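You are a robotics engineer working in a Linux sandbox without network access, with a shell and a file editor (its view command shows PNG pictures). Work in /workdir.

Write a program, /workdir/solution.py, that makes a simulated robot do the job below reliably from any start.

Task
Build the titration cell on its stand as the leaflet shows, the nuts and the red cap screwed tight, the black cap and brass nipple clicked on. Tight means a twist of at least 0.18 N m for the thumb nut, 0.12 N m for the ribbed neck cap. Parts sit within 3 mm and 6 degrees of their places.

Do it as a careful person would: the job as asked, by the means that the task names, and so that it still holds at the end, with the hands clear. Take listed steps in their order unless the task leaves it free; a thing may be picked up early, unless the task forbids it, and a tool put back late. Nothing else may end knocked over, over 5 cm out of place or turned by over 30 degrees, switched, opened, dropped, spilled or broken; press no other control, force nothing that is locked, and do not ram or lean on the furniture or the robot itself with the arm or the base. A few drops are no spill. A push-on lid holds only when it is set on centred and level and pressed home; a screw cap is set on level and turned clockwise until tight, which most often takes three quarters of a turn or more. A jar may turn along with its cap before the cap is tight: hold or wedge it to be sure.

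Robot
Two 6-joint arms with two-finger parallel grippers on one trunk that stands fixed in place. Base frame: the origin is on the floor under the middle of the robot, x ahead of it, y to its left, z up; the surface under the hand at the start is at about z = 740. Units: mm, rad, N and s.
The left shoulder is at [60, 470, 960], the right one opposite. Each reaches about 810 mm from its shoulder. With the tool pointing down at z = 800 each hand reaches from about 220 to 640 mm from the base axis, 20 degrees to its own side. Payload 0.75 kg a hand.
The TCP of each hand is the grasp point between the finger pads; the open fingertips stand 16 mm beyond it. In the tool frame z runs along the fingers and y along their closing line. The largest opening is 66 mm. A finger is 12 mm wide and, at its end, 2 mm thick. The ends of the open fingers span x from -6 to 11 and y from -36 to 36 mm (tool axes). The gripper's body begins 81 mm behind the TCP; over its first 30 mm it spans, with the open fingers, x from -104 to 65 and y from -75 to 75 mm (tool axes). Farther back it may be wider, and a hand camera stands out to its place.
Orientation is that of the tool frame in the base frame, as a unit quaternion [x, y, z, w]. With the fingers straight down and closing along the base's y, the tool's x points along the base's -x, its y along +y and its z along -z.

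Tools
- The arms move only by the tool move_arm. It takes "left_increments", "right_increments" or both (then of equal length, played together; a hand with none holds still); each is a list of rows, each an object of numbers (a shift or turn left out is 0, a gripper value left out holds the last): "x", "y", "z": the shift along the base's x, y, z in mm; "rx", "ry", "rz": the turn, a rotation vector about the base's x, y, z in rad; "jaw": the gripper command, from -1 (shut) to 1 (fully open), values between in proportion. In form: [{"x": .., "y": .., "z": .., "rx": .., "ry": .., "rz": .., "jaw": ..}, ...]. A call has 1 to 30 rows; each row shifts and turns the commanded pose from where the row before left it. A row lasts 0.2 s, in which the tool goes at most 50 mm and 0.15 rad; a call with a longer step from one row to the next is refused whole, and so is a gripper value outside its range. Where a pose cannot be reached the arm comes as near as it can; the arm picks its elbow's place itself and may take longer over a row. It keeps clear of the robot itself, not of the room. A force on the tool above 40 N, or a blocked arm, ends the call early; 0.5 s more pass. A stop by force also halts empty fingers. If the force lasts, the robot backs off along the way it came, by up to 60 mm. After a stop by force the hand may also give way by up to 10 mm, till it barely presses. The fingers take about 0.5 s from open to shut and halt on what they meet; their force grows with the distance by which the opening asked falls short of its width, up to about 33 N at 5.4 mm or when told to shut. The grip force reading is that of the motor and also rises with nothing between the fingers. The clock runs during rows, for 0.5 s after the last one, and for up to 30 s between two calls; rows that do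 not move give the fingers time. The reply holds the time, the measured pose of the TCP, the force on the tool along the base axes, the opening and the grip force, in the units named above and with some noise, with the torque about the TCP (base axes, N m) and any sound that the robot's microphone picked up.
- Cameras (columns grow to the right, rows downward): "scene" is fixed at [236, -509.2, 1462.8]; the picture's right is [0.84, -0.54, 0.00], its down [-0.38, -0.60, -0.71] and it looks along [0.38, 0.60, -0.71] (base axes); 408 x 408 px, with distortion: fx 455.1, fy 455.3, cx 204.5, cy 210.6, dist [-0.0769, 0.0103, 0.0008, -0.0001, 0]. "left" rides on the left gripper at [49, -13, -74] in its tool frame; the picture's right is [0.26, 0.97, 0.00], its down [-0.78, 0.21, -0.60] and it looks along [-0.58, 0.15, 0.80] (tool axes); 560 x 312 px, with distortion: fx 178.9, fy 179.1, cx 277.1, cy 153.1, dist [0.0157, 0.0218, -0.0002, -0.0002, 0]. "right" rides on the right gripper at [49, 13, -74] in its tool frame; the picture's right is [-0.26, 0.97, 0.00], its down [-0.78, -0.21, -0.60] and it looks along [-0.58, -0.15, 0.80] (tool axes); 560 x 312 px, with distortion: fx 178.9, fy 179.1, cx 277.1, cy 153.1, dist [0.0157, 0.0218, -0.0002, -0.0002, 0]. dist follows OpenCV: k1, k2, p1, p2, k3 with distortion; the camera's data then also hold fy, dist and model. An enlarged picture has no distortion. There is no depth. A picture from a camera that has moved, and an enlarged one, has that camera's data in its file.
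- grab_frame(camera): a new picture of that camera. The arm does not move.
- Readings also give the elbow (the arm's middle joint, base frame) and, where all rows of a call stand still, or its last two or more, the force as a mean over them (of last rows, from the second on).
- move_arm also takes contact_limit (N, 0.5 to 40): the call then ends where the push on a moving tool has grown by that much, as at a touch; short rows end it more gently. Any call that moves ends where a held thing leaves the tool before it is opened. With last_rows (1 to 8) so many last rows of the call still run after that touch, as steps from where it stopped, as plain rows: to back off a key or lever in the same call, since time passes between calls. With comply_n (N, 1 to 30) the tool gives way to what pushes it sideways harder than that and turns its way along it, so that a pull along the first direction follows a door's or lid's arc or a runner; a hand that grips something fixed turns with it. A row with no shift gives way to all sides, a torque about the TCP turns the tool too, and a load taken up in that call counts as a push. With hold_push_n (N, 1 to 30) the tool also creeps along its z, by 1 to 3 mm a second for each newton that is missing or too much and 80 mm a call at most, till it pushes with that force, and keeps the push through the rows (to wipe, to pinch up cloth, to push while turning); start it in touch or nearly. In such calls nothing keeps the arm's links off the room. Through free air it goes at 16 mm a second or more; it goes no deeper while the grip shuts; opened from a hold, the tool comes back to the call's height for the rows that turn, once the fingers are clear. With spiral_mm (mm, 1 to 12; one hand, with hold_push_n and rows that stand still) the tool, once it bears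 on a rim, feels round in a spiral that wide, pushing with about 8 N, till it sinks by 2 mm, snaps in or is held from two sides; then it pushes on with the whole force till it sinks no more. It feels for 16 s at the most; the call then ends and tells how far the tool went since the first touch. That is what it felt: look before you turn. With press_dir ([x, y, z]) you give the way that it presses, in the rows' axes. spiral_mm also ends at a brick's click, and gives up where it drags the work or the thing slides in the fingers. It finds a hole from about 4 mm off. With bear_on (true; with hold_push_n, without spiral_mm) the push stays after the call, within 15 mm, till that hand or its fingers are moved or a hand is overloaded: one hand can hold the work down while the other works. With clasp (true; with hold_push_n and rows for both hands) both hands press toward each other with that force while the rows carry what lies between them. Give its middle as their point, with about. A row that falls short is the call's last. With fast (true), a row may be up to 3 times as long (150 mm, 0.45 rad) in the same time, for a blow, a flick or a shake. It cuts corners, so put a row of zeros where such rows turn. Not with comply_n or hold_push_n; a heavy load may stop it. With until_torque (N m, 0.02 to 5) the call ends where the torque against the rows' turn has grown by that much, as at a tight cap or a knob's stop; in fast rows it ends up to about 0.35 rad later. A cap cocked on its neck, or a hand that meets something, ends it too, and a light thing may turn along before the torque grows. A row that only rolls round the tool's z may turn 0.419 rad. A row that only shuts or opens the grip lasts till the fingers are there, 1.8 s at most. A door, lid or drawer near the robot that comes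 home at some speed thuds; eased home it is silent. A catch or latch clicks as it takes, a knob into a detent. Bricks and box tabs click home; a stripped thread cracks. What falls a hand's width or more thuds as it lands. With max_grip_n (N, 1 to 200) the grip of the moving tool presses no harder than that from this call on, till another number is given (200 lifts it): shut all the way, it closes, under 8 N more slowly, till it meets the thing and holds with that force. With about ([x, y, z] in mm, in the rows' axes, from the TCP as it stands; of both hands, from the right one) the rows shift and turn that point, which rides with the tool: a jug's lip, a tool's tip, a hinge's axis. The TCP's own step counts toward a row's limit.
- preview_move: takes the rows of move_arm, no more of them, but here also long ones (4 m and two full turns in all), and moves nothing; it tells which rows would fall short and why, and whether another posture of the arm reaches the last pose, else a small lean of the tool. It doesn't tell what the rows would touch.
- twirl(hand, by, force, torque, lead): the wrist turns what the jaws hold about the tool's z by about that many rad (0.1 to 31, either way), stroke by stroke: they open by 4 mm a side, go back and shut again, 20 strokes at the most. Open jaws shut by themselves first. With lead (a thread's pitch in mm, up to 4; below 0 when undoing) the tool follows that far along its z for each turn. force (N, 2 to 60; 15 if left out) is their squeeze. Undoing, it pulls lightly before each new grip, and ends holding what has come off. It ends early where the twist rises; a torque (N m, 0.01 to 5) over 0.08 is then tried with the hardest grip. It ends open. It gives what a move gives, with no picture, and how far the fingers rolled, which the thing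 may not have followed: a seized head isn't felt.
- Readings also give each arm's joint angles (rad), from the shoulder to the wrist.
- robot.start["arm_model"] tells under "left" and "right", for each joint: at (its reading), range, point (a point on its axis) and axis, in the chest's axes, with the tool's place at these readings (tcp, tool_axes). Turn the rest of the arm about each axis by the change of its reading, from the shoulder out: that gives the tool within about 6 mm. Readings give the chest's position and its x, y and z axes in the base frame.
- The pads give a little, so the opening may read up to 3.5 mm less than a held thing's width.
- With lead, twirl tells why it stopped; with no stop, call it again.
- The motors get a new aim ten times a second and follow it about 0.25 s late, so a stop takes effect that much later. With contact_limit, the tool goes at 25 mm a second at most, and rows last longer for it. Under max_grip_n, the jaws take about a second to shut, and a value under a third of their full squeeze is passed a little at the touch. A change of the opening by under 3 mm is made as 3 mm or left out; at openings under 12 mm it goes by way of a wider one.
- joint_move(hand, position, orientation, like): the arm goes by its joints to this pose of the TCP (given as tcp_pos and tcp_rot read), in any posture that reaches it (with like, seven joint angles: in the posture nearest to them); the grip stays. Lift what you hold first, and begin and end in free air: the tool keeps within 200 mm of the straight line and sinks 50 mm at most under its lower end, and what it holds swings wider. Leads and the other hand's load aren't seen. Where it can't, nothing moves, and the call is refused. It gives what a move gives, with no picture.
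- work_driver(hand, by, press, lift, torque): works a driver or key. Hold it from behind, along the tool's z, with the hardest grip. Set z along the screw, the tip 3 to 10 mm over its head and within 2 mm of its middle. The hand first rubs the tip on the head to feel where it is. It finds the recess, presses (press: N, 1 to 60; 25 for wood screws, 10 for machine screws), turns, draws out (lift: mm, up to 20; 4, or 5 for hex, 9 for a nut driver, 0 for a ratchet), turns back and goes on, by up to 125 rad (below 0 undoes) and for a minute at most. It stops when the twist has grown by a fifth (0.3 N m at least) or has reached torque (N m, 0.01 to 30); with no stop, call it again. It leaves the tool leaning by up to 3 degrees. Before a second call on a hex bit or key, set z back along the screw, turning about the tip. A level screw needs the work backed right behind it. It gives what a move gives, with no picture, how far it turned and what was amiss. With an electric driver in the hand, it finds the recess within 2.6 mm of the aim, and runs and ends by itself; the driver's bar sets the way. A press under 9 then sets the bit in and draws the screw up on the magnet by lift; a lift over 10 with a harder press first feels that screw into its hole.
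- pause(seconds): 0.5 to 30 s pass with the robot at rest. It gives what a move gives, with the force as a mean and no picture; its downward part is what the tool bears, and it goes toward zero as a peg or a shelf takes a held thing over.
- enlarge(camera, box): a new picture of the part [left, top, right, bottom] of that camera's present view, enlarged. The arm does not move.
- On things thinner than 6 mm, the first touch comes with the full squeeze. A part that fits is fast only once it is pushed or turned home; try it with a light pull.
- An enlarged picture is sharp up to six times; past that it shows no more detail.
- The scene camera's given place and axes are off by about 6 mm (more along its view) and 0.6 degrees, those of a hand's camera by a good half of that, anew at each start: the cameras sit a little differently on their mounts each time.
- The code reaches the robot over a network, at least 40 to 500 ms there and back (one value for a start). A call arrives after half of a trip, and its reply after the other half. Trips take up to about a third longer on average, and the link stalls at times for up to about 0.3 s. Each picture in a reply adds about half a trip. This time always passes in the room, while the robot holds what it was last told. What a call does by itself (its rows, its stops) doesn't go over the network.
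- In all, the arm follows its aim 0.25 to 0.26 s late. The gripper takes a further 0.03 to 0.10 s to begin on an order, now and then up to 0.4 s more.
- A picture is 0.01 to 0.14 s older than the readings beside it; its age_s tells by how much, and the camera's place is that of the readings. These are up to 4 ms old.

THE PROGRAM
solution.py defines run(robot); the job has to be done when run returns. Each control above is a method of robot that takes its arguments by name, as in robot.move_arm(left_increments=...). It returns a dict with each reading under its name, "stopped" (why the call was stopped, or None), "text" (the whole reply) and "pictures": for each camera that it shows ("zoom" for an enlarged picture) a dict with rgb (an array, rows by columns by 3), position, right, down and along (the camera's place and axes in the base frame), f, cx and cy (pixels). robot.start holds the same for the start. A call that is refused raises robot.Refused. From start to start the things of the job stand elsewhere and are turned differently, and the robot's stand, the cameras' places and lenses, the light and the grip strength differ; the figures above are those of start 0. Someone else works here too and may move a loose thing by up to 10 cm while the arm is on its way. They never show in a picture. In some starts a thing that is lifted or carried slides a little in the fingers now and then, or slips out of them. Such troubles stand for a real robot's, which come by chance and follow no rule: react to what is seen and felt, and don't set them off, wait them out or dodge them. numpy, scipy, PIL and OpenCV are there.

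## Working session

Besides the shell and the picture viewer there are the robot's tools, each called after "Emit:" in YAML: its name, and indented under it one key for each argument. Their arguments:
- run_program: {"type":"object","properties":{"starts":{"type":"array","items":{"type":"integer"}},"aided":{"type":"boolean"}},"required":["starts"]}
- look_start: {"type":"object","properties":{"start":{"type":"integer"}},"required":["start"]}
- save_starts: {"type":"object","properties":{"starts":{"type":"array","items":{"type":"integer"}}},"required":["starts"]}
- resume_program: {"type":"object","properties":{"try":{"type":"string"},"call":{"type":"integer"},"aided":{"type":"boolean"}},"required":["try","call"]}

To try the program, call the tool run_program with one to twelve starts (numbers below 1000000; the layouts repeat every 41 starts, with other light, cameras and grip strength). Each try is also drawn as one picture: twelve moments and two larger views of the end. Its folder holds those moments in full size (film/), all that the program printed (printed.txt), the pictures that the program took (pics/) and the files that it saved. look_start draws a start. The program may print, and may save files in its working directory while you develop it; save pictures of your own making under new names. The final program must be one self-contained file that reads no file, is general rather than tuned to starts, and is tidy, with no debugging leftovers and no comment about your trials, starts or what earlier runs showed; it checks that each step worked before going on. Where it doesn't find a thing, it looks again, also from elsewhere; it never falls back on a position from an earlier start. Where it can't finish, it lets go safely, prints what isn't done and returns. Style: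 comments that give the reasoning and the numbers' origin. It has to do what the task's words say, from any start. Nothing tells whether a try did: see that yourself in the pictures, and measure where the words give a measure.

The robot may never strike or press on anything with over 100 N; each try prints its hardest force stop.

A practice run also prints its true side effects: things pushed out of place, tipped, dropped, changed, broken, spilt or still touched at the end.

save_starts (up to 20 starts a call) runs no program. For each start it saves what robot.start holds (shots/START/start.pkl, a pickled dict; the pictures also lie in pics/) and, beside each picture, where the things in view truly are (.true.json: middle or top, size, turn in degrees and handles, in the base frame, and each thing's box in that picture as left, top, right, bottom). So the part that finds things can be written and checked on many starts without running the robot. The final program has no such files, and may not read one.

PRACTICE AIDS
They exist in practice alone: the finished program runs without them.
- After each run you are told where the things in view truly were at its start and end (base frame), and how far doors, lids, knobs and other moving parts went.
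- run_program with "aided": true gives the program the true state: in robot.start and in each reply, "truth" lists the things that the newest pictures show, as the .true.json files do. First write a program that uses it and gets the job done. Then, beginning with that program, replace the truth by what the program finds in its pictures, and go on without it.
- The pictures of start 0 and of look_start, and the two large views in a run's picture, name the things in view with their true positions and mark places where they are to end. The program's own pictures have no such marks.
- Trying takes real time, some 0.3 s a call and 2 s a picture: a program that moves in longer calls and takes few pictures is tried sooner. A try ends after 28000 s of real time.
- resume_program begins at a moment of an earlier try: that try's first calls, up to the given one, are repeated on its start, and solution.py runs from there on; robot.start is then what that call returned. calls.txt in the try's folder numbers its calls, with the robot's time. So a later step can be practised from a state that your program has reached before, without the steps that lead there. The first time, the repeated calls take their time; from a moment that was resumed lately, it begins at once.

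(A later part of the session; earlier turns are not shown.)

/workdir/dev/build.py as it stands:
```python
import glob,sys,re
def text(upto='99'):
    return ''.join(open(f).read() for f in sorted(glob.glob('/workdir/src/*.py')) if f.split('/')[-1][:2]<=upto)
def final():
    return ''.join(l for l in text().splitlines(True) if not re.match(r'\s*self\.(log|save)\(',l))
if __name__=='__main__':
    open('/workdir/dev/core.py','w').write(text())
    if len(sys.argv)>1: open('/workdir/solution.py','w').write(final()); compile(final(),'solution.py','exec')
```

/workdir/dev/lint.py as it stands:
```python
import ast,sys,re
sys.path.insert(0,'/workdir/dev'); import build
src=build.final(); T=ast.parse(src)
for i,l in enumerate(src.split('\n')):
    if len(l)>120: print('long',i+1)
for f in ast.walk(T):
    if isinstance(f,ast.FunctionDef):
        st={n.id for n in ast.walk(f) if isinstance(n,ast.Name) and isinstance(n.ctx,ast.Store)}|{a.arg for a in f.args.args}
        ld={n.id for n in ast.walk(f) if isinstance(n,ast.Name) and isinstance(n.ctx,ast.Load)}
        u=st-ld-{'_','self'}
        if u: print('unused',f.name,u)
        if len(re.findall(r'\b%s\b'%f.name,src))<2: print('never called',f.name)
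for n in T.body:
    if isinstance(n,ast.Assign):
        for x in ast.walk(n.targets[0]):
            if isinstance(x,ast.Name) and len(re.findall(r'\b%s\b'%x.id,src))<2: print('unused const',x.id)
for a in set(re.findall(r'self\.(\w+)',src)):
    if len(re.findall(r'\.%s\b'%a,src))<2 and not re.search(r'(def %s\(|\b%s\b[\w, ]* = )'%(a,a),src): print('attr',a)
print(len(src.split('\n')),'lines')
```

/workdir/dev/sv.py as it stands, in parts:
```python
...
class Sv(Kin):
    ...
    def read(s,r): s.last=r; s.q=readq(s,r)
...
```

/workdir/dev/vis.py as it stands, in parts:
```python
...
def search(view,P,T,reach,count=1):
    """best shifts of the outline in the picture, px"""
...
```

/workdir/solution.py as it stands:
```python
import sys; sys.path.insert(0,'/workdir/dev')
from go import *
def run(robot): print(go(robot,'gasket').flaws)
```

Emit:
run_program:
  starts: [1004,1010,1011,1012,1013,1014]

```text
start 1004: the program ran to its end; ended at 568 s after 351 calls; force stops 0; side effects: none; picture: runs/109_start1004/film.png
truly, at the start (base frame, mm): cell stand middle [463.0, 87.0, 813.0], turned -66.0 degrees; cell cup middle [619.0, 177.0, 777.0], turned -116.0 degrees; cell gasket middle [426.0, 238.0, 745.0], turned -90.0 degrees; cell head middle [431.0, 405.0, 754.0], turned -102.0 degrees; spacer middle [546.0, -122.0, 784.0], turned -116.0 degrees; spacer middle [522.0, -171.0, 784.0], turned -116.0 degrees; small stir bar middle [498.0, -220.0, 756.0], turned -116.0 degrees; joint sleeve middle [497.0, -97.0, 754.0], turned -116.0 degrees; joint sleeve middle [473.0, -147.0, 754.0], turned -116.0 degrees; joint sleeve middle [448.0, -196.0, 754.0], turned -116.0 degrees; septum plug middle [424.0, -245.0, 751.0], turned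 -116.0 degrees; generator electrode middle [659.0, -161.0, 806.0], turned -98.0 degrees; indicator electrode middle [644.0, -260.0, 810.0], turned -98.0 degrees; gas inlet middle [666.0, -111.0, 807.0], turned -98.0 degrees; bead tube middle [652.0, -210.0, 848.0], turned -98.0 degrees; vent stopper middle [473.0, -270.0, 754.0], turned -116.0 degrees
truly, at the end (base frame, mm): cell stand middle [370.0, -8.0, 813.0], turned -65.0 degrees; cell cup middle [370.0, -9.0, 817.0], turned -136.0 degrees; cell gasket middle [371.0, -9.0, 854.0], turned -138.0 degrees; cell head middle [431.0, 405.0, 754.0], turned -102.0 degrees; spacer middle [348.0, 42.0, 820.0], turned -89.0 degrees; spacer middle [394.0, -58.0, 820.0], turned -98.0 degrees; small stir bar middle [371.0, -9.0, 788.0], turned 25.0 degrees; joint sleeve middle [496.0, -99.0, 754.0], turned -117.0 degrees; joint sleeve middle [472.0, -148.0, 754.0], turned -117.0 degrees; joint sleeve middle [447.0, -197.0, 754.0], turned -117.0 degrees; septum plug middle [422.0, -246.0, 751.0], turned -117.0 degrees; generator electrode middle [659.0, -161.0, 806.0], turned -98.0 degrees; indicator electrode middle [644.0, -260.0, 810.0], turned -98.0 degrees; gas inlet middle [666.0, -111.0, 807.0], turned -98.0 degrees; bead tube middle [652.0, -210.0, 848.0], turned -98.0 degrees; vent stopper middle [472.0, -271.0, 754.0], turned -117.0 degrees
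stopped after gasket
set()

start 1010: the program ran to its end; ended at 598 s after 298 calls; force stops 0; side effects: none; picture: runs/109_start1010/film.png
truly, at the start (base frame, mm): cell stand middle [520.0, 58.0, 813.0], turned -81.0 degrees; cell cup middle [654.0, 202.0, 777.0], turned -107.0 degrees; cell gasket middle [414.0, 209.0, 745.0], turned -98.0 degrees; cell head middle [437.0, 407.0, 754.0], turned -109.0 degrees; spacer middle [513.0, -91.0, 784.0], turned -77.0 degrees; spacer middle [525.0, -145.0, 784.0], turned -77.0 degrees; small stir bar middle [537.0, -198.0, 756.0], turned -77.0 degrees; joint sleeve middle [459.0, -103.0, 754.0], turned -77.0 degrees; joint sleeve middle [471.0, -157.0, 754.0], turned -77.0 degrees; joint sleeve middle [483.0, -210.0, 754.0], turned -77.0 degrees; septum plug middle [495.0, -264.0, 751.0], turned -77.0 degrees; generator electrode middle [639.0, -163.0, 806.0], turned -81.0 degrees; indicator electrode middle [655.0, -262.0, 810.0], turned -81.0 degrees; gas inlet middle [631.0, -113.0, 807.0], turned -81.0 degrees; bead tube middle [647.0, -212.0, 848.0], turned -81.0 degrees; vent stopper middle [549.0, -252.0, 754.0], turned -77.0 degrees
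truly, at the end (base frame, mm): cell stand middle [358.0, 22.0, 813.0], turned -78.0 degrees; cell cup middle [359.0, 21.0, 817.0], turned -168.0 degrees; cell gasket middle [358.0, 21.0, 854.0], turned -116.0 degrees; cell head middle [437.0, 407.0, 754.0], turned -109.0 degrees; spacer middle [347.0, 76.0, 820.0], turned -54.0 degrees; spacer middle [370.0, -32.0, 820.0], turned -57.0 degrees; small stir bar middle [359.0, 19.0, 788.0], turned 12.0 degrees; joint sleeve middle [458.0, -103.0, 754.0], turned -77.0 degrees; joint sleeve middle [470.0, -157.0, 754.0], turned -77.0 degrees; joint sleeve middle [482.0, -211.0, 754.0], turned -77.0 degrees; septum plug middle [495.0, -264.0, 751.0], turned -77.0 degrees; generator electrode middle [639.0, -163.0, 806.0], turned -81.0 degrees; indicator electrode middle [655.0, -262.0, 810.0], turned -81.0 degrees; gas inlet middle [631.0, -113.0, 807.0], turned -81.0 degrees; bead tube middle [647.0, -212.0, 848.0], turned -81.0 degrees; vent stopper middle [548.0, -252.0, 754.0], turned -77.0 degrees
stopped after gasket
set()

start 1011: the program ran to its end; ended at 497 s after 294 calls; force stops 0; side effects: none; picture: runs/109_start1011/film.png
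truly, at the start (base frame, mm): cell stand middle [501.0, 75.0, 813.0], turned -81.0 degrees; cell cup middle [637.0, 260.0, 777.0], turned -103.0 degrees; cell gasket middle [404.0, 235.0, 745.0], turned -91.0 degrees; cell head middle [465.0, 368.0, 754.0], turned -126.0 degrees; spacer middle [395.0, -59.0, 784.0], turned -57.0 degrees; spacer middle [425.0, -105.0, 784.0], turned -57.0 degrees; small stir bar middle [455.0, -151.0, 756.0], turned -57.0 degrees; joint sleeve middle [349.0, -88.0, 754.0], turned -57.0 degrees; joint sleeve middle [379.0, -134.0, 754.0], turned -57.0 degrees; joint sleeve middle [408.0, -181.0, 754.0], turned -57.0 degrees; septum plug middle [438.0, -227.0, 751.0], turned -57.0 degrees; generator electrode middle [615.0, -155.0, 806.0], turned -101.0 degrees; indicator electrode middle [596.0, -253.0, 810.0], turned -101.0 degrees; gas inlet middle [624.0, -106.0, 807.0], turned -101.0 degrees; bead tube middle [605.0, -204.0, 848.0], turned -101.0 degrees; vent stopper middle [484.0, -198.0, 754.0], turned -57.0 degrees
truly, at the end (base frame, mm): cell stand middle [406.0, 100.0, 813.0], turned -87.0 degrees; cell cup middle [406.0, 99.0, 817.0], turned -170.0 degrees; cell gasket middle [407.0, 100.0, 854.0], turned -103.0 degrees; cell head middle [465.0, 368.0, 754.0], turned -126.0 degrees; spacer middle [404.0, 155.0, 820.0], turned -42.0 degrees; spacer middle [408.0, 45.0, 820.0], turned -86.0 degrees; small stir bar middle [405.0, 101.0, 788.0], turned -177.0 degrees; joint sleeve middle [348.0, -87.0, 754.0], turned -58.0 degrees; joint sleeve middle [377.0, -134.0, 754.0], turned -58.0 degrees; joint sleeve middle [407.0, -180.0, 754.0], turned -58.0 degrees; septum plug middle [436.0, -227.0, 751.0], turned -58.0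 degrees; generator electrode middle [615.0, -155.0, 806.0], turned -101.0 degrees; indicator electrode middle [596.0, -253.0, 810.0], turned -101.0 degrees; gas inlet middle [624.0, -106.0, 807.0], turned -101.0 degrees; bead tube middle [605.0, -204.0, 848.0], turned -101.0 degrees; vent stopper middle [482.0, -197.0, 754.0], turned -57.0 degrees
stopped after gasket
set()

start 1012: the program ran to its end; ended at 537 s after 309 calls; force stops 0; side effects: none; picture: runs/109_start1012/film.png
truly, at the start (base frame, mm): cell stand middle [496.0, 84.0, 813.0], turned -108.0 degrees; cell cup middle [604.0, 238.0, 777.0], turned -94.0 degrees; cell gasket middle [392.0, 235.0, 745.0], turned -94.0 degrees; cell head middle [484.0, 397.0, 754.0], turned -73.0 degrees; spacer middle [469.0, -107.0, 784.0], turned -128.0 degrees; spacer middle [435.0, -151.0, 784.0], turned -128.0 degrees; small stir bar middle [402.0, -194.0, 756.0], turned -128.0 degrees; joint sleeve middle [425.0, -74.0, 754.0], turned -128.0 degrees; joint sleeve middle [392.0, -117.0, 754.0], turned -128.0 degrees; joint sleeve middle [358.0, -161.0, 754.0], turned -128.0 degrees; septum plug middle [325.0, -204.0, 751.0], turned -128.0 degrees; generator electrode middle [573.0, -104.0, 806.0], turned -89.0 degrees; indicator electrode middle [575.0, -204.0, 810.0], turned -89.0 degrees; gas inlet middle [572.0, -54.0, 807.0], turned -89.0 degrees; bead tube middle [574.0, -154.0, 848.0], turned -89.0 degrees; vent stopper middle [368.0, -238.0, 754.0], turned -128.0 degrees
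truly, at the end (base frame, mm): cell stand middle [408.0, 89.0, 813.0], turned -106.0 degrees; cell cup middle [408.0, 88.0, 817.0], turned -79.0 degrees; cell gasket middle [408.0, 87.0, 854.0], turned -105.0 degrees; cell head middle [484.0, 397.0, 754.0], turned -73.0 degrees; spacer middle [424.0, 141.0, 820.0], turned -87.0 degrees; spacer middle [392.0, 35.0, 820.0], turned -137.0 degrees; small stir bar middle [408.0, 87.0, 788.0], turned 161.0 degrees; joint sleeve middle [426.0, -74.0, 754.0], turned -128.0 degrees; joint sleeve middle [392.0, -117.0, 754.0], turned -128.0 degrees; joint sleeve middle [358.0, -161.0, 754.0], turned -128.0 degrees; septum plug middle [324.0, -204.0, 751.0], turned -128.0 degrees; generator electrode middle [573.0, -104.0, 806.0], turned -89.0 degrees; indicator electrode middle [575.0, -204.0, 810.0], turned -89.0 degrees; gas inlet middle [572.0, -54.0, 807.0], turned -89.0 degrees; bead tube middle [574.0, -154.0, 848.0], turned -89.0 degrees; vent stopper middle [368.0, -238.0, 754.0], turned -128.0 degrees
stopped after gasket
set()

start 1013: the program ran to its end; ended at 596 s after 306 calls; force stops 0; side effects: none; picture: runs/109_start1013/film.png
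truly, at the start (base frame, mm): cell stand middle [476.0, 85.0, 813.0], turned -97.0 degrees; cell cup middle [637.0, 257.0, 777.0], turned -100.0 degrees; cell gasket middle [518.0, 226.0, 745.0], turned -90.0 degrees; cell head middle [414.0, 386.0, 754.0], turned -92.0 degrees; spacer middle [476.0, -86.0, 784.0], turned -84.0 degrees; spacer middle [482.0, -141.0, 784.0], turned -84.0 degrees; small stir bar middle [488.0, -195.0, 756.0], turned -84.0 degrees; joint sleeve middle [421.0, -92.0, 754.0], turned -84.0 degrees; joint sleeve middle [427.0, -147.0, 754.0], turned -84.0 degrees; joint sleeve middle [433.0, -201.0, 754.0], turned -84.0 degrees; septum plug middle [439.0, -256.0, 751.0], turned -84.0 degrees; generator electrode middle [620.0, -148.0, 806.0], turned -107.0 degrees; indicator electrode middle [591.0, -244.0, 810.0], turned -107.0 degrees; gas inlet middle [635.0, -100.0, 807.0], turned -107.0 degrees; bead tube middle [605.0, -196.0, 848.0], turned -107.0 degrees; vent stopper middle [494.0, -250.0, 754.0], turned -84.0 degrees
truly, at the end (base frame, mm): cell stand middle [413.0, 98.0, 813.0], turned -102.0 degrees; cell cup middle [413.0, 99.0, 817.0], turned -100.0 degrees; cell gasket middle [414.0, 99.0, 854.0], turned -108.0 degrees; cell head middle [414.0, 386.0, 754.0], turned -92.0 degrees; spacer middle [425.0, 152.0, 820.0], turned -112.0 degrees; spacer middle [402.0, 45.0, 820.0], turned -43.0 degrees; small stir bar middle [414.0, 99.0, 788.0], turned 168.0 degrees; joint sleeve middle [421.0, -91.0, 754.0], turned -83.0 degrees; joint sleeve middle [427.0, -145.0, 754.0], turned -84.0 degrees; joint sleeve middle [433.0, -200.0, 754.0], turned -83.0 degrees; septum plug middle [440.0, -255.0, 751.0], turned -87.0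 degrees; generator electrode middle [620.0, -148.0, 806.0], turned -107.0 degrees; indicator electrode middle [591.0, -244.0, 810.0], turned -107.0 degrees; gas inlet middle [635.0, -100.0, 807.0], turned -107.0 degrees; bead tube middle [605.0, -196.0, 848.0], turned -107.0 degrees; vent stopper middle [494.0, -248.0, 754.0], turned -85.0 degrees
stopped after gasket
set()

start 1014: the program ran to its end; ended at 492 s after 295 calls; force stops 0; side effects: none; picture: runs/109_start1014/film.png
truly, at the start (base frame, mm): cell stand middle [468.0, 76.0, 813.0], turned -81.0 degrees; cell cup middle [665.0, 264.0, 777.0], turned -71.0 degrees; cell gasket middle [438.0, 230.0, 745.0], turned -91.0 degrees; cell head middle [476.0, 377.0, 754.0], turned -94.0 degrees; spacer middle [375.0, -79.0, 784.0], turned -66.0 degrees; spacer middle [397.0, -129.0, 784.0], turned -66.0 degrees; small stir bar middle [420.0, -179.0, 756.0], turned -66.0 degrees; joint sleeve middle [324.0, -101.0, 754.0], turned -66.0 degrees; joint sleeve middle [347.0, -151.0, 754.0], turned -66.0 degrees; joint sleeve middle [370.0, -202.0, 754.0], turned -66.0 degrees; septum plug middle [392.0, -252.0, 751.0], turned -66.0 degrees; generator electrode middle [616.0, -145.0, 806.0], turned -89.0 degrees; indicator electrode middle [619.0, -245.0, 810.0], turned -89.0 degrees; gas inlet middle [615.0, -95.0, 807.0], turned -89.0 degrees; bead tube middle [618.0, -195.0, 848.0], turned -89.0 degrees; vent stopper middle [442.0, -229.0, 754.0], turned -66.0 degrees
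truly, at the end (base frame, mm): cell stand middle [375.0, 80.0, 813.0], turned -88.0 degrees; cell cup middle [374.0, 79.0, 817.0], turned -91.0 degrees; cell gasket middle [374.0, 79.0, 854.0], turned -108.0 degrees; cell head middle [476.0, 377.0, 754.0], turned -94.0 degrees; spacer middle [374.0, 135.0, 820.0], turned -57.0 degrees; spacer middle [376.0, 26.0, 820.0], turned -28.0 degrees; small stir bar middle [377.0, 80.0, 788.0], turned 1.0 degrees; joint sleeve middle [324.0, -101.0, 754.0], turned -66.0 degrees; joint sleeve middle [347.0, -152.0, 754.0], turned -66.0 degrees; joint sleeve middle [369.0, -202.0, 754.0], turned -66.0 degrees; septum plug middle [391.0, -252.0, 751.0], turned -66.0 degrees; generator electrode middle [616.0, -145.0, 806.0], turned -89.0 degrees; indicator electrode middle [619.0, -245.0, 810.0], turned -89.0 degrees; gas inlet middle [615.0, -95.0, 807.0], turned -89.0 degrees; bead tube middle [618.0, -195.0, 848.0], turned -89.0 degrees; vent stopper middle [442.0, -230.0, 754.0], turned -66.0 degrees
stopped after gasket
set()
```

```bash
cd /workdir && for r in runs/109_*; do echo $r; grep -E "bar at|SEATED bar|stir bar 0|SEATED gasket" $r/log.txt | tail -7 | cut -c1-120; done; python3 - <<'E'
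import glob,re,cv2,numpy as np
T=[]
for d in sorted(glob.glob('runs/109_*')):
    ns=re.findall(r'(\d+) SEATED bar',open(d+'/log.txt').read())
    for n in ns:
        f=sorted(glob.glob(d+'/fits/%04d_*.jpg'%int(n)))[-1]; T.append(cv2.resize(cv2.imread(f),(400,223),interpolation=cv2.INTER_AREA))
cv2.imwrite('/tmp/m.png',np.vstack([np.hstack(T[i:i+4]) for i in range(0,12,4)]))
E
```

```text
runs/109_start1004
286.126 right stir bar 0.60 0.64 [ 73 633] d [-0.3  0.4  0.1] [0.1 0.  0.1] 0.23s
286 SEATED bar True [1.  0.1 0. ] -0.13
315 SEATED gasket [ 0.8 -0.9  1.8] 3.57
315 SEATED gasket [ 0.8 -0.9  1.8] 3.57
347 SEATED gasket [ 1.2 -0.2  0.7] 0.08
351.143 right stir bar 0.61 0.70 [ 62 212] d [ 0.2  0.5 -0.1] [ 0.   0.  -0.1] 0.15s
351 SEATED bar True [0.5 1.  0. ] 0.07
runs/109_start1010
251.132 right stir bar 0.64 [32] d [-0.1  0.4  0. ] [-0.1 -0.   0. ] 0.05s
256 bar at [ 0.   0.8 44.8] [-5.5 -8.  -0.5]
263.133 left stir bar 0.66 0.63 [ 73 628] d [ 1.  -0.9  0. ] [-0.  -0.  -0.1] 0.21s
263 SEATED bar True [2.1 0.4 0. ] -0.09
295 SEATED gasket [-0.1  0.1  0.3] 0.23
298.142 left stir bar 0.66 0.52 [ 52 215] d [0.6 0.9 0.2] [ 0.1 -0.1 -0.2] 0.21s
298 SEATED bar True [1.9 0.3 0. ] -0.33
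runs/109_start1011
248.119 left stir bar 0.59 [30] d [ 0.  -0.5  0.1] [-0.3 -0.  -0.3] 0.06s
257 bar at [-0.8  0.1 44.1] [ 1.1 -0.3  0.3]
263.120 left stir bar 0.58 0.63 [ 73 623] d [-1.   1.1 -0. ] [-0.1 -0.  -0.4] 0.35s
263 SEATED bar True [-1.4 -0.4  0. ] -0.35
291 SEATED gasket [-0.3  1.1  0.6] 0.12
294.129 left stir bar 0.53 0.63 [ 45 218] d [-0.3 -0.5 -0. ] [-0.  -0.   0.7] 0.21s
294 SEATED bar True [-1.2 -0.7 -0. ] 0.33
runs/109_start1012
262.137 left stir bar 0.40 [31] d [ 0.  -1.   0.4] [-0.1  0.  -0.2] 0.07s
267 bar at [-0.2  0.6 43.8] [ 0.4 -0.2  1.1]
273.138 left stir bar 0.65 0.70 [ 74 627] d [ 0.4 -0.6  0.3] [-0.1  0.  -0.2] 0.22s
273 SEATED bar True [0.8 0.5 0. ] 0.23
306 SEATED gasket [ 0.9 -0.7  0.7] 0.09
309.147 left stir bar 0.66 0.72 [ 58 214] d [-0.  -0.5  0.3] [-0.1  0.1 -2.2] 0.18s
309 SEATED bar True [0.8 0.9 0. ] 2.43
runs/109_start1013
254.144 left stir bar 0.46 [29] d [ 0.1  1.8 -0.3] [ 0.7 -0.1 -1.1] 0.09s
263 bar at [-0.2  0.2 43.4] [ 0.4 -1.   1.7]
269.145 left stir bar 0.57 0.58 [ 75 626] d [-0.6  0.1 -0.2] [-0.  -0.1  0.9] 0.21s
269 SEATED bar True [ 0.2 -0.   0. ] 0.93
304 SEATED gasket [-0.7  1.1 -0.6] 0.11
306.171 left stir bar 0.58 0.58 [ 55 204] d [-0.   2.2  0.1] [-0.  -0.  -0.1] 0.19s
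306 SEATED bar True [-1.1  0.2  0. ] 0.89
runs/109_start1014
250.117 left stir bar 0.63 [33] d [ 0.3  0.9 -0.3] [-0.1  0.  -0.1] 0.06s
255 bar at [ 0.1  0.9 43.4] [ 1.2 -1.4  0.9]
261.118 left stir bar 0.61 0.66 [ 73 629] d [2.5 0.6 0.1] [-0.1  0.1 -0.8] 0.35s
261 SEATED bar True [-0.3  2.4  0. ] -0.81
292 SEATED gasket [-0.7 -1.2  0.5] 0.07
295.127 left stir bar 0.66 0.69 [ 58 209] d [ 0.  -0.5  0.2] [-0.1  0.1  0.7] 0.39s
295 SEATED bar True [0.1 3.  0. ] -0.08
```

View /tmp/m.png

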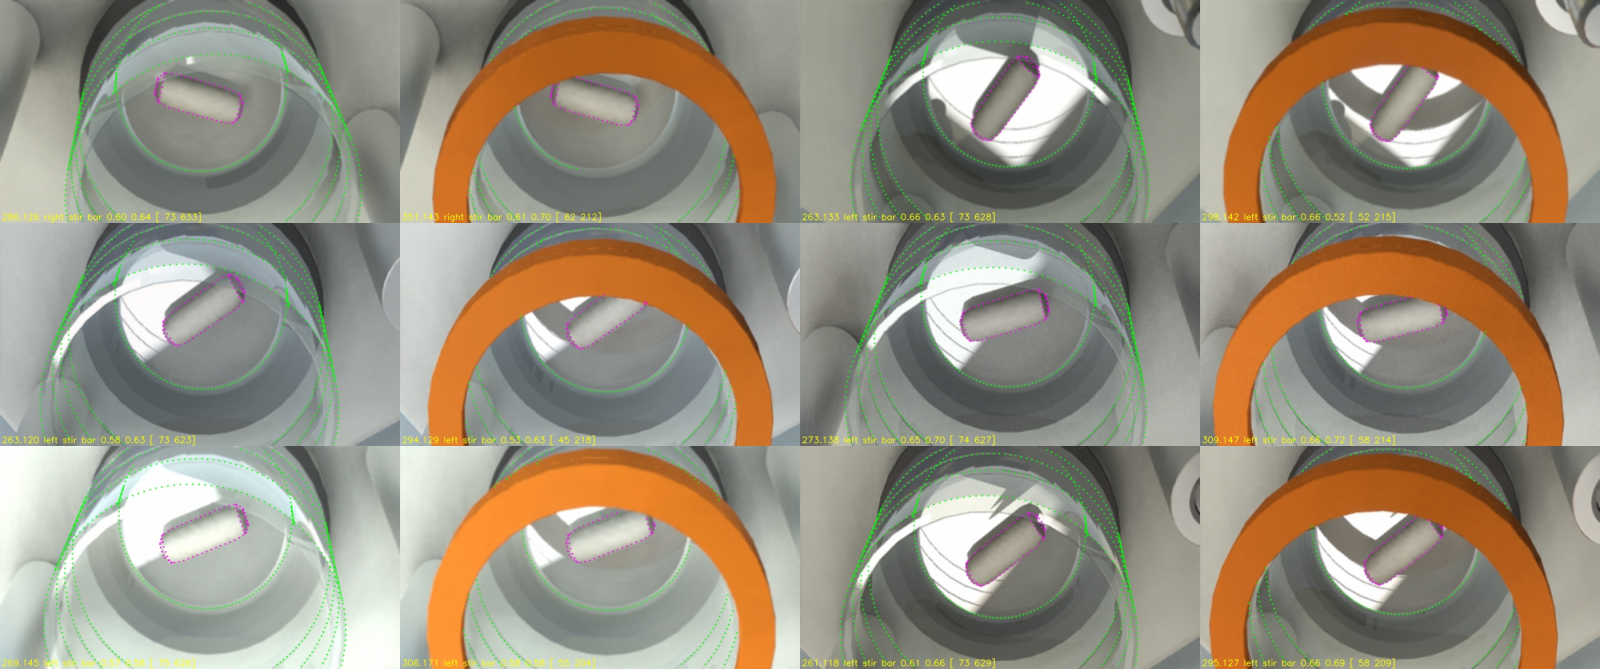

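```bash
cd /workdir && cat dev/land2.py | head -50; python3 - <<'E'
import glob,re,numpy as np
R=[]
for f in sorted(glob.glob('runs/*/log.txt')):
    s=open(f).read()
    a=re.findall(r'bar at \[([^\]]*)\]',s); b=re.findall(r'SEATED bar True \[([^\]]*)\] (\S+)',s)
    if a and b: R.append([*map(float,a[-1].split()),*map(float,b[0][0].split()),float(b[0][1])])
R=np.array(R); aim=np.hypot(R[:,0],R[:,1]); off=np.hypot(R[:,3],R[:,4])
print(len(R),'aim rms',np.sqrt((aim**2).mean()).round(2),np.sort(aim).round(1)[::6])
print('off',np.sort(off).round(1))
m=off<4.5; print('along sd',R[m,3].std().round(2),'across sd',R[m,4].std().round(2))
for lo,hi in((0,.5),(.5,.8),(.8,3)):
    k=m&(aim>=lo)&(aim<hi); print(lo,hi,k.sum(),np.sqrt((off[k]**2).mean()).round(2),(off[k]>2.5).sum())
E
```

```text
import sys,glob,re,numpy as np,cv2
sys.path.insert(0,'/workdir/dev')
import kin
from scipy.spatial.transform import Rotation as Rot
ENT={'sleeve':12.5,'septum':9.6}
pts={}
for d in sorted(glob.glob('/workdir/runs/%s*'%sys.argv[1])):
    try: L={n:r for n,_,_,r,_ in kin.load(d)}
    except Exception: continue
    name=None
    for l in open(d+'/log.txt'):
        m=re.search(r'plan (\w+ sleeve|septum).*?(left|right)',l)
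        if m: side=m[2]
        m=re.search(r'SAVED (\w+)_over',l)
        if m:
            name=m[1] if m[1].split('_')[-1] in ENT else None; att=0; rec=[]; continue
        if not name: continue
        m=re.search(r'^(\d+) +lower (\S+) (\S+) \[(.*?)\]',l)
        if m: rec.append((float(m[3]),np.array(m[4].split(),float),int(m[1])))
        elif rec and re.match(r'\d+\.\d+ ',l):
            e=ENT[name.split('_')[-1]]; ok=rec[-1][0]<e-2.5
            near=[r for r in rec if r[0]<e+.7]
            if near and att<2 and near[0][2] in L:
                z=Rot.from_quat(L[near[0][2]][side+'_tcp_rot']).as_matrix()[:,2]; u=z[:2]/np.linalg.norm(z[:2]); v=np.array([-u[1],u[0]])
                tilt=np.degrees(np.arccos(-z[2]))
                pts.setdefault((name.split('_')[-1],side),[]).append((near[0][1][:2]@u,near[0][1][:2]@v,ok,att,tilt))
            att+=1; rec=[]
            if ok: name=None
ims=[]
for k,v in sorted(pts.items()):
    im=np.full((400,400,3),255,np.uint8); S=70
    for r in (1,2): cv2.circle(im,(200,200),r*S,(200,200,200),1)
    cv2.line(im,(200,0),(200,400),(200,200,200))
    for x,y,ok,att,t in v: cv2.circle(im,(int(200+x*S),int(200-y*S)),4,(0,160,0) if ok else (0,0,255),-1 if att==0 else 1)
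    cv2.putText(im,'%s %s %d/%d tilt %.0f'%(*k,sum(p[2] for p in v),len(v),np.mean([p[4] for p in v])),(3,14),0,.5,(0,0,0),1); ims.append(im)
cv2.imwrite('/tmp/m.png',np.hstack(ims))
83 aim rms 0.62 [0.  0.2 0.2 0.3 0.4 0.4 0.5 0.5 0.6 0.7 0.8 0.8 0.9 1. ]
off [ 0.2  0.2  0.3  0.4  0.4  0.4  0.4  0.4  0.4  0.5  0.5  0.5  0.5  0.5
  0.5  0.5  0.6  0.6  0.6  0.6  0.6  0.7  0.7  0.7  0.7  0.8  0.8  0.8
  0.9  0.9  0.9  0.9  0.9  1.   1.   1.   1.   1.   1.   1.   1.   1.
  1.   1.1  1.1  1.1  1.2  1.2  1.2  1.3  1.3  1.4  1.4  1.4  1.4  1.5
  1.5  1.5  1.5  1.6  1.6  1.6  1.7  1.7  1.8  1.8  1.8  1.8  1.9  1.9
  2.   2.1  2.1  2.1  2.4  2.5  2.7  3.   4.7  6.3  7.8  9.6 14.1]
along sd 1.04 across sd 0.63
0 0.5 33 1.14 0
0.5 0.8 24 1.21 1
0.8 3 21 1.59 2
```

```bash
cd /workdir && python3 - <<'E'
import glob,re,numpy as np
first=[];later=[]
for f in sorted(glob.glob('runs/*/log.txt')):
    L=open(f).read().splitlines()
    for i,l in enumerate(L):
        if 'bar at' in l:
            j=i-1; M=[]
            while ' sink ' in L[j] or 'TEXT' in L[j]:
                m=re.search(r'sink 0\.0 \[([^\]]*)\]',L[j])
                if m: M.append(np.hypot(*[float(x) for x in m[1].split()][:2]))
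                j-=1
            M=M[::-1]
            if M: first.append(M[0]); later+=M[1:]
print(len(first),np.sort(first).round(1)[::5]); print(len(later),np.sort(later).round(1))
rng=np.random.default_rng(0)
for w in (1.0,.8,.7,.6,.5):
    out=[];n=[]
    for _ in range(20000):
        t=w
        for k in range(4):
            m=rng.choice(later if k else first)
            if m<t: break
            t*=1.2
        out.append(m); n.append(k+1)
    out=np.array(out); print(w,np.sqrt((out**2).mean()).round(2),(out>1.2).mean().round(3),np.mean(n).round(1))
E
```

```text
187 [0.1 0.1 0.1 0.2 0.2 0.3 0.3 0.3 0.4 0.4 0.4 0.4 0.5 0.6 0.6 0.6 0.6 0.7
 0.7 0.7 0.8 0.8 0.8 0.8 0.9 0.9 0.9 1.  1.  1.1 1.1 1.2 1.2 1.3 1.3 1.5
 1.9 2.5]
61 [0.1 0.1 0.2 0.2 0.2 0.3 0.3 0.3 0.3 0.3 0.4 0.4 0.4 0.4 0.4 0.4 0.5 0.5
 0.5 0.6 0.6 0.6 0.6 0.6 0.6 0.6 0.6 0.6 0.6 0.7 0.8 0.8 0.8 0.8 0.8 0.8
 0.8 0.9 0.9 0.9 1.  1.  1.  1.1 1.1 1.1 1.1 1.1 1.2 1.2 1.2 1.3 1.3 1.4
 1.4 1.6 1.7 1.8 2.1 2.4 2.4]
1.0 0.64 0.007 1.3
0.8 0.57 0.006 1.6
0.7 0.55 0.015 1.8
0.6 0.54 0.024 2.1
0.5 0.57 0.043 2.4
```

```bash
cd /workdir && python3 dev/build.py x && python3 dev/lint.py; cp solution.py /tmp/final_110.py; diff /tmp/final_100.py solution.py
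```

```text
2277 lines
2028c2028
<         self.to_do, self.flaws = [*POCKETS, *LOOSE, *HOLES], []
---
>         self.to_do, self.flaws = [*POCKETS, *LOOSE, *HOLES], set()
2204c2204
<             self.flaws.append("the stir bar is not seen within 3 mm and 6 degrees of its place in the cup")
---
>             self.flaws.add("the stir bar is not seen within 3 mm and 6 degrees of its place in the cup")
2206a2207,2210
>     def seal(self, gasket, seat, bed):
>         """Fitting the gasket may turn the cup, so the bar gets another look before the head hides it."""
>         return self.place(gasket, seat) and self.lay_in(self.named["stir bar"], bed)
> 
2216c2220,2221
<         yield self.lay_in, "stir bar", Seat(cup, (0, 0, 7.5), 68, ry(np.pi / 2))
---
>         bed = Seat(cup, (0, 0, 7.5), 68, ry(np.pi / 2))
>         yield self.lay_in, "stir bar", bed
2219c2224
<         yield self.place, "gasket", Seat(cup, (0, 0, 75), 6 + 1 + self.WITHIN)
---
>         yield self.seal, "gasket", Seat(cup, (0, 0, 75), 6 + 1 + self.WITHIN), bed
2269c2274
<         job.flaws.append("%s; not fitted: %s" % (trouble, ", ".join(job.to_do)))
---
>         job.flaws.add("%s; not fitted: %s" % (trouble, ", ".join(job.to_do)))
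```

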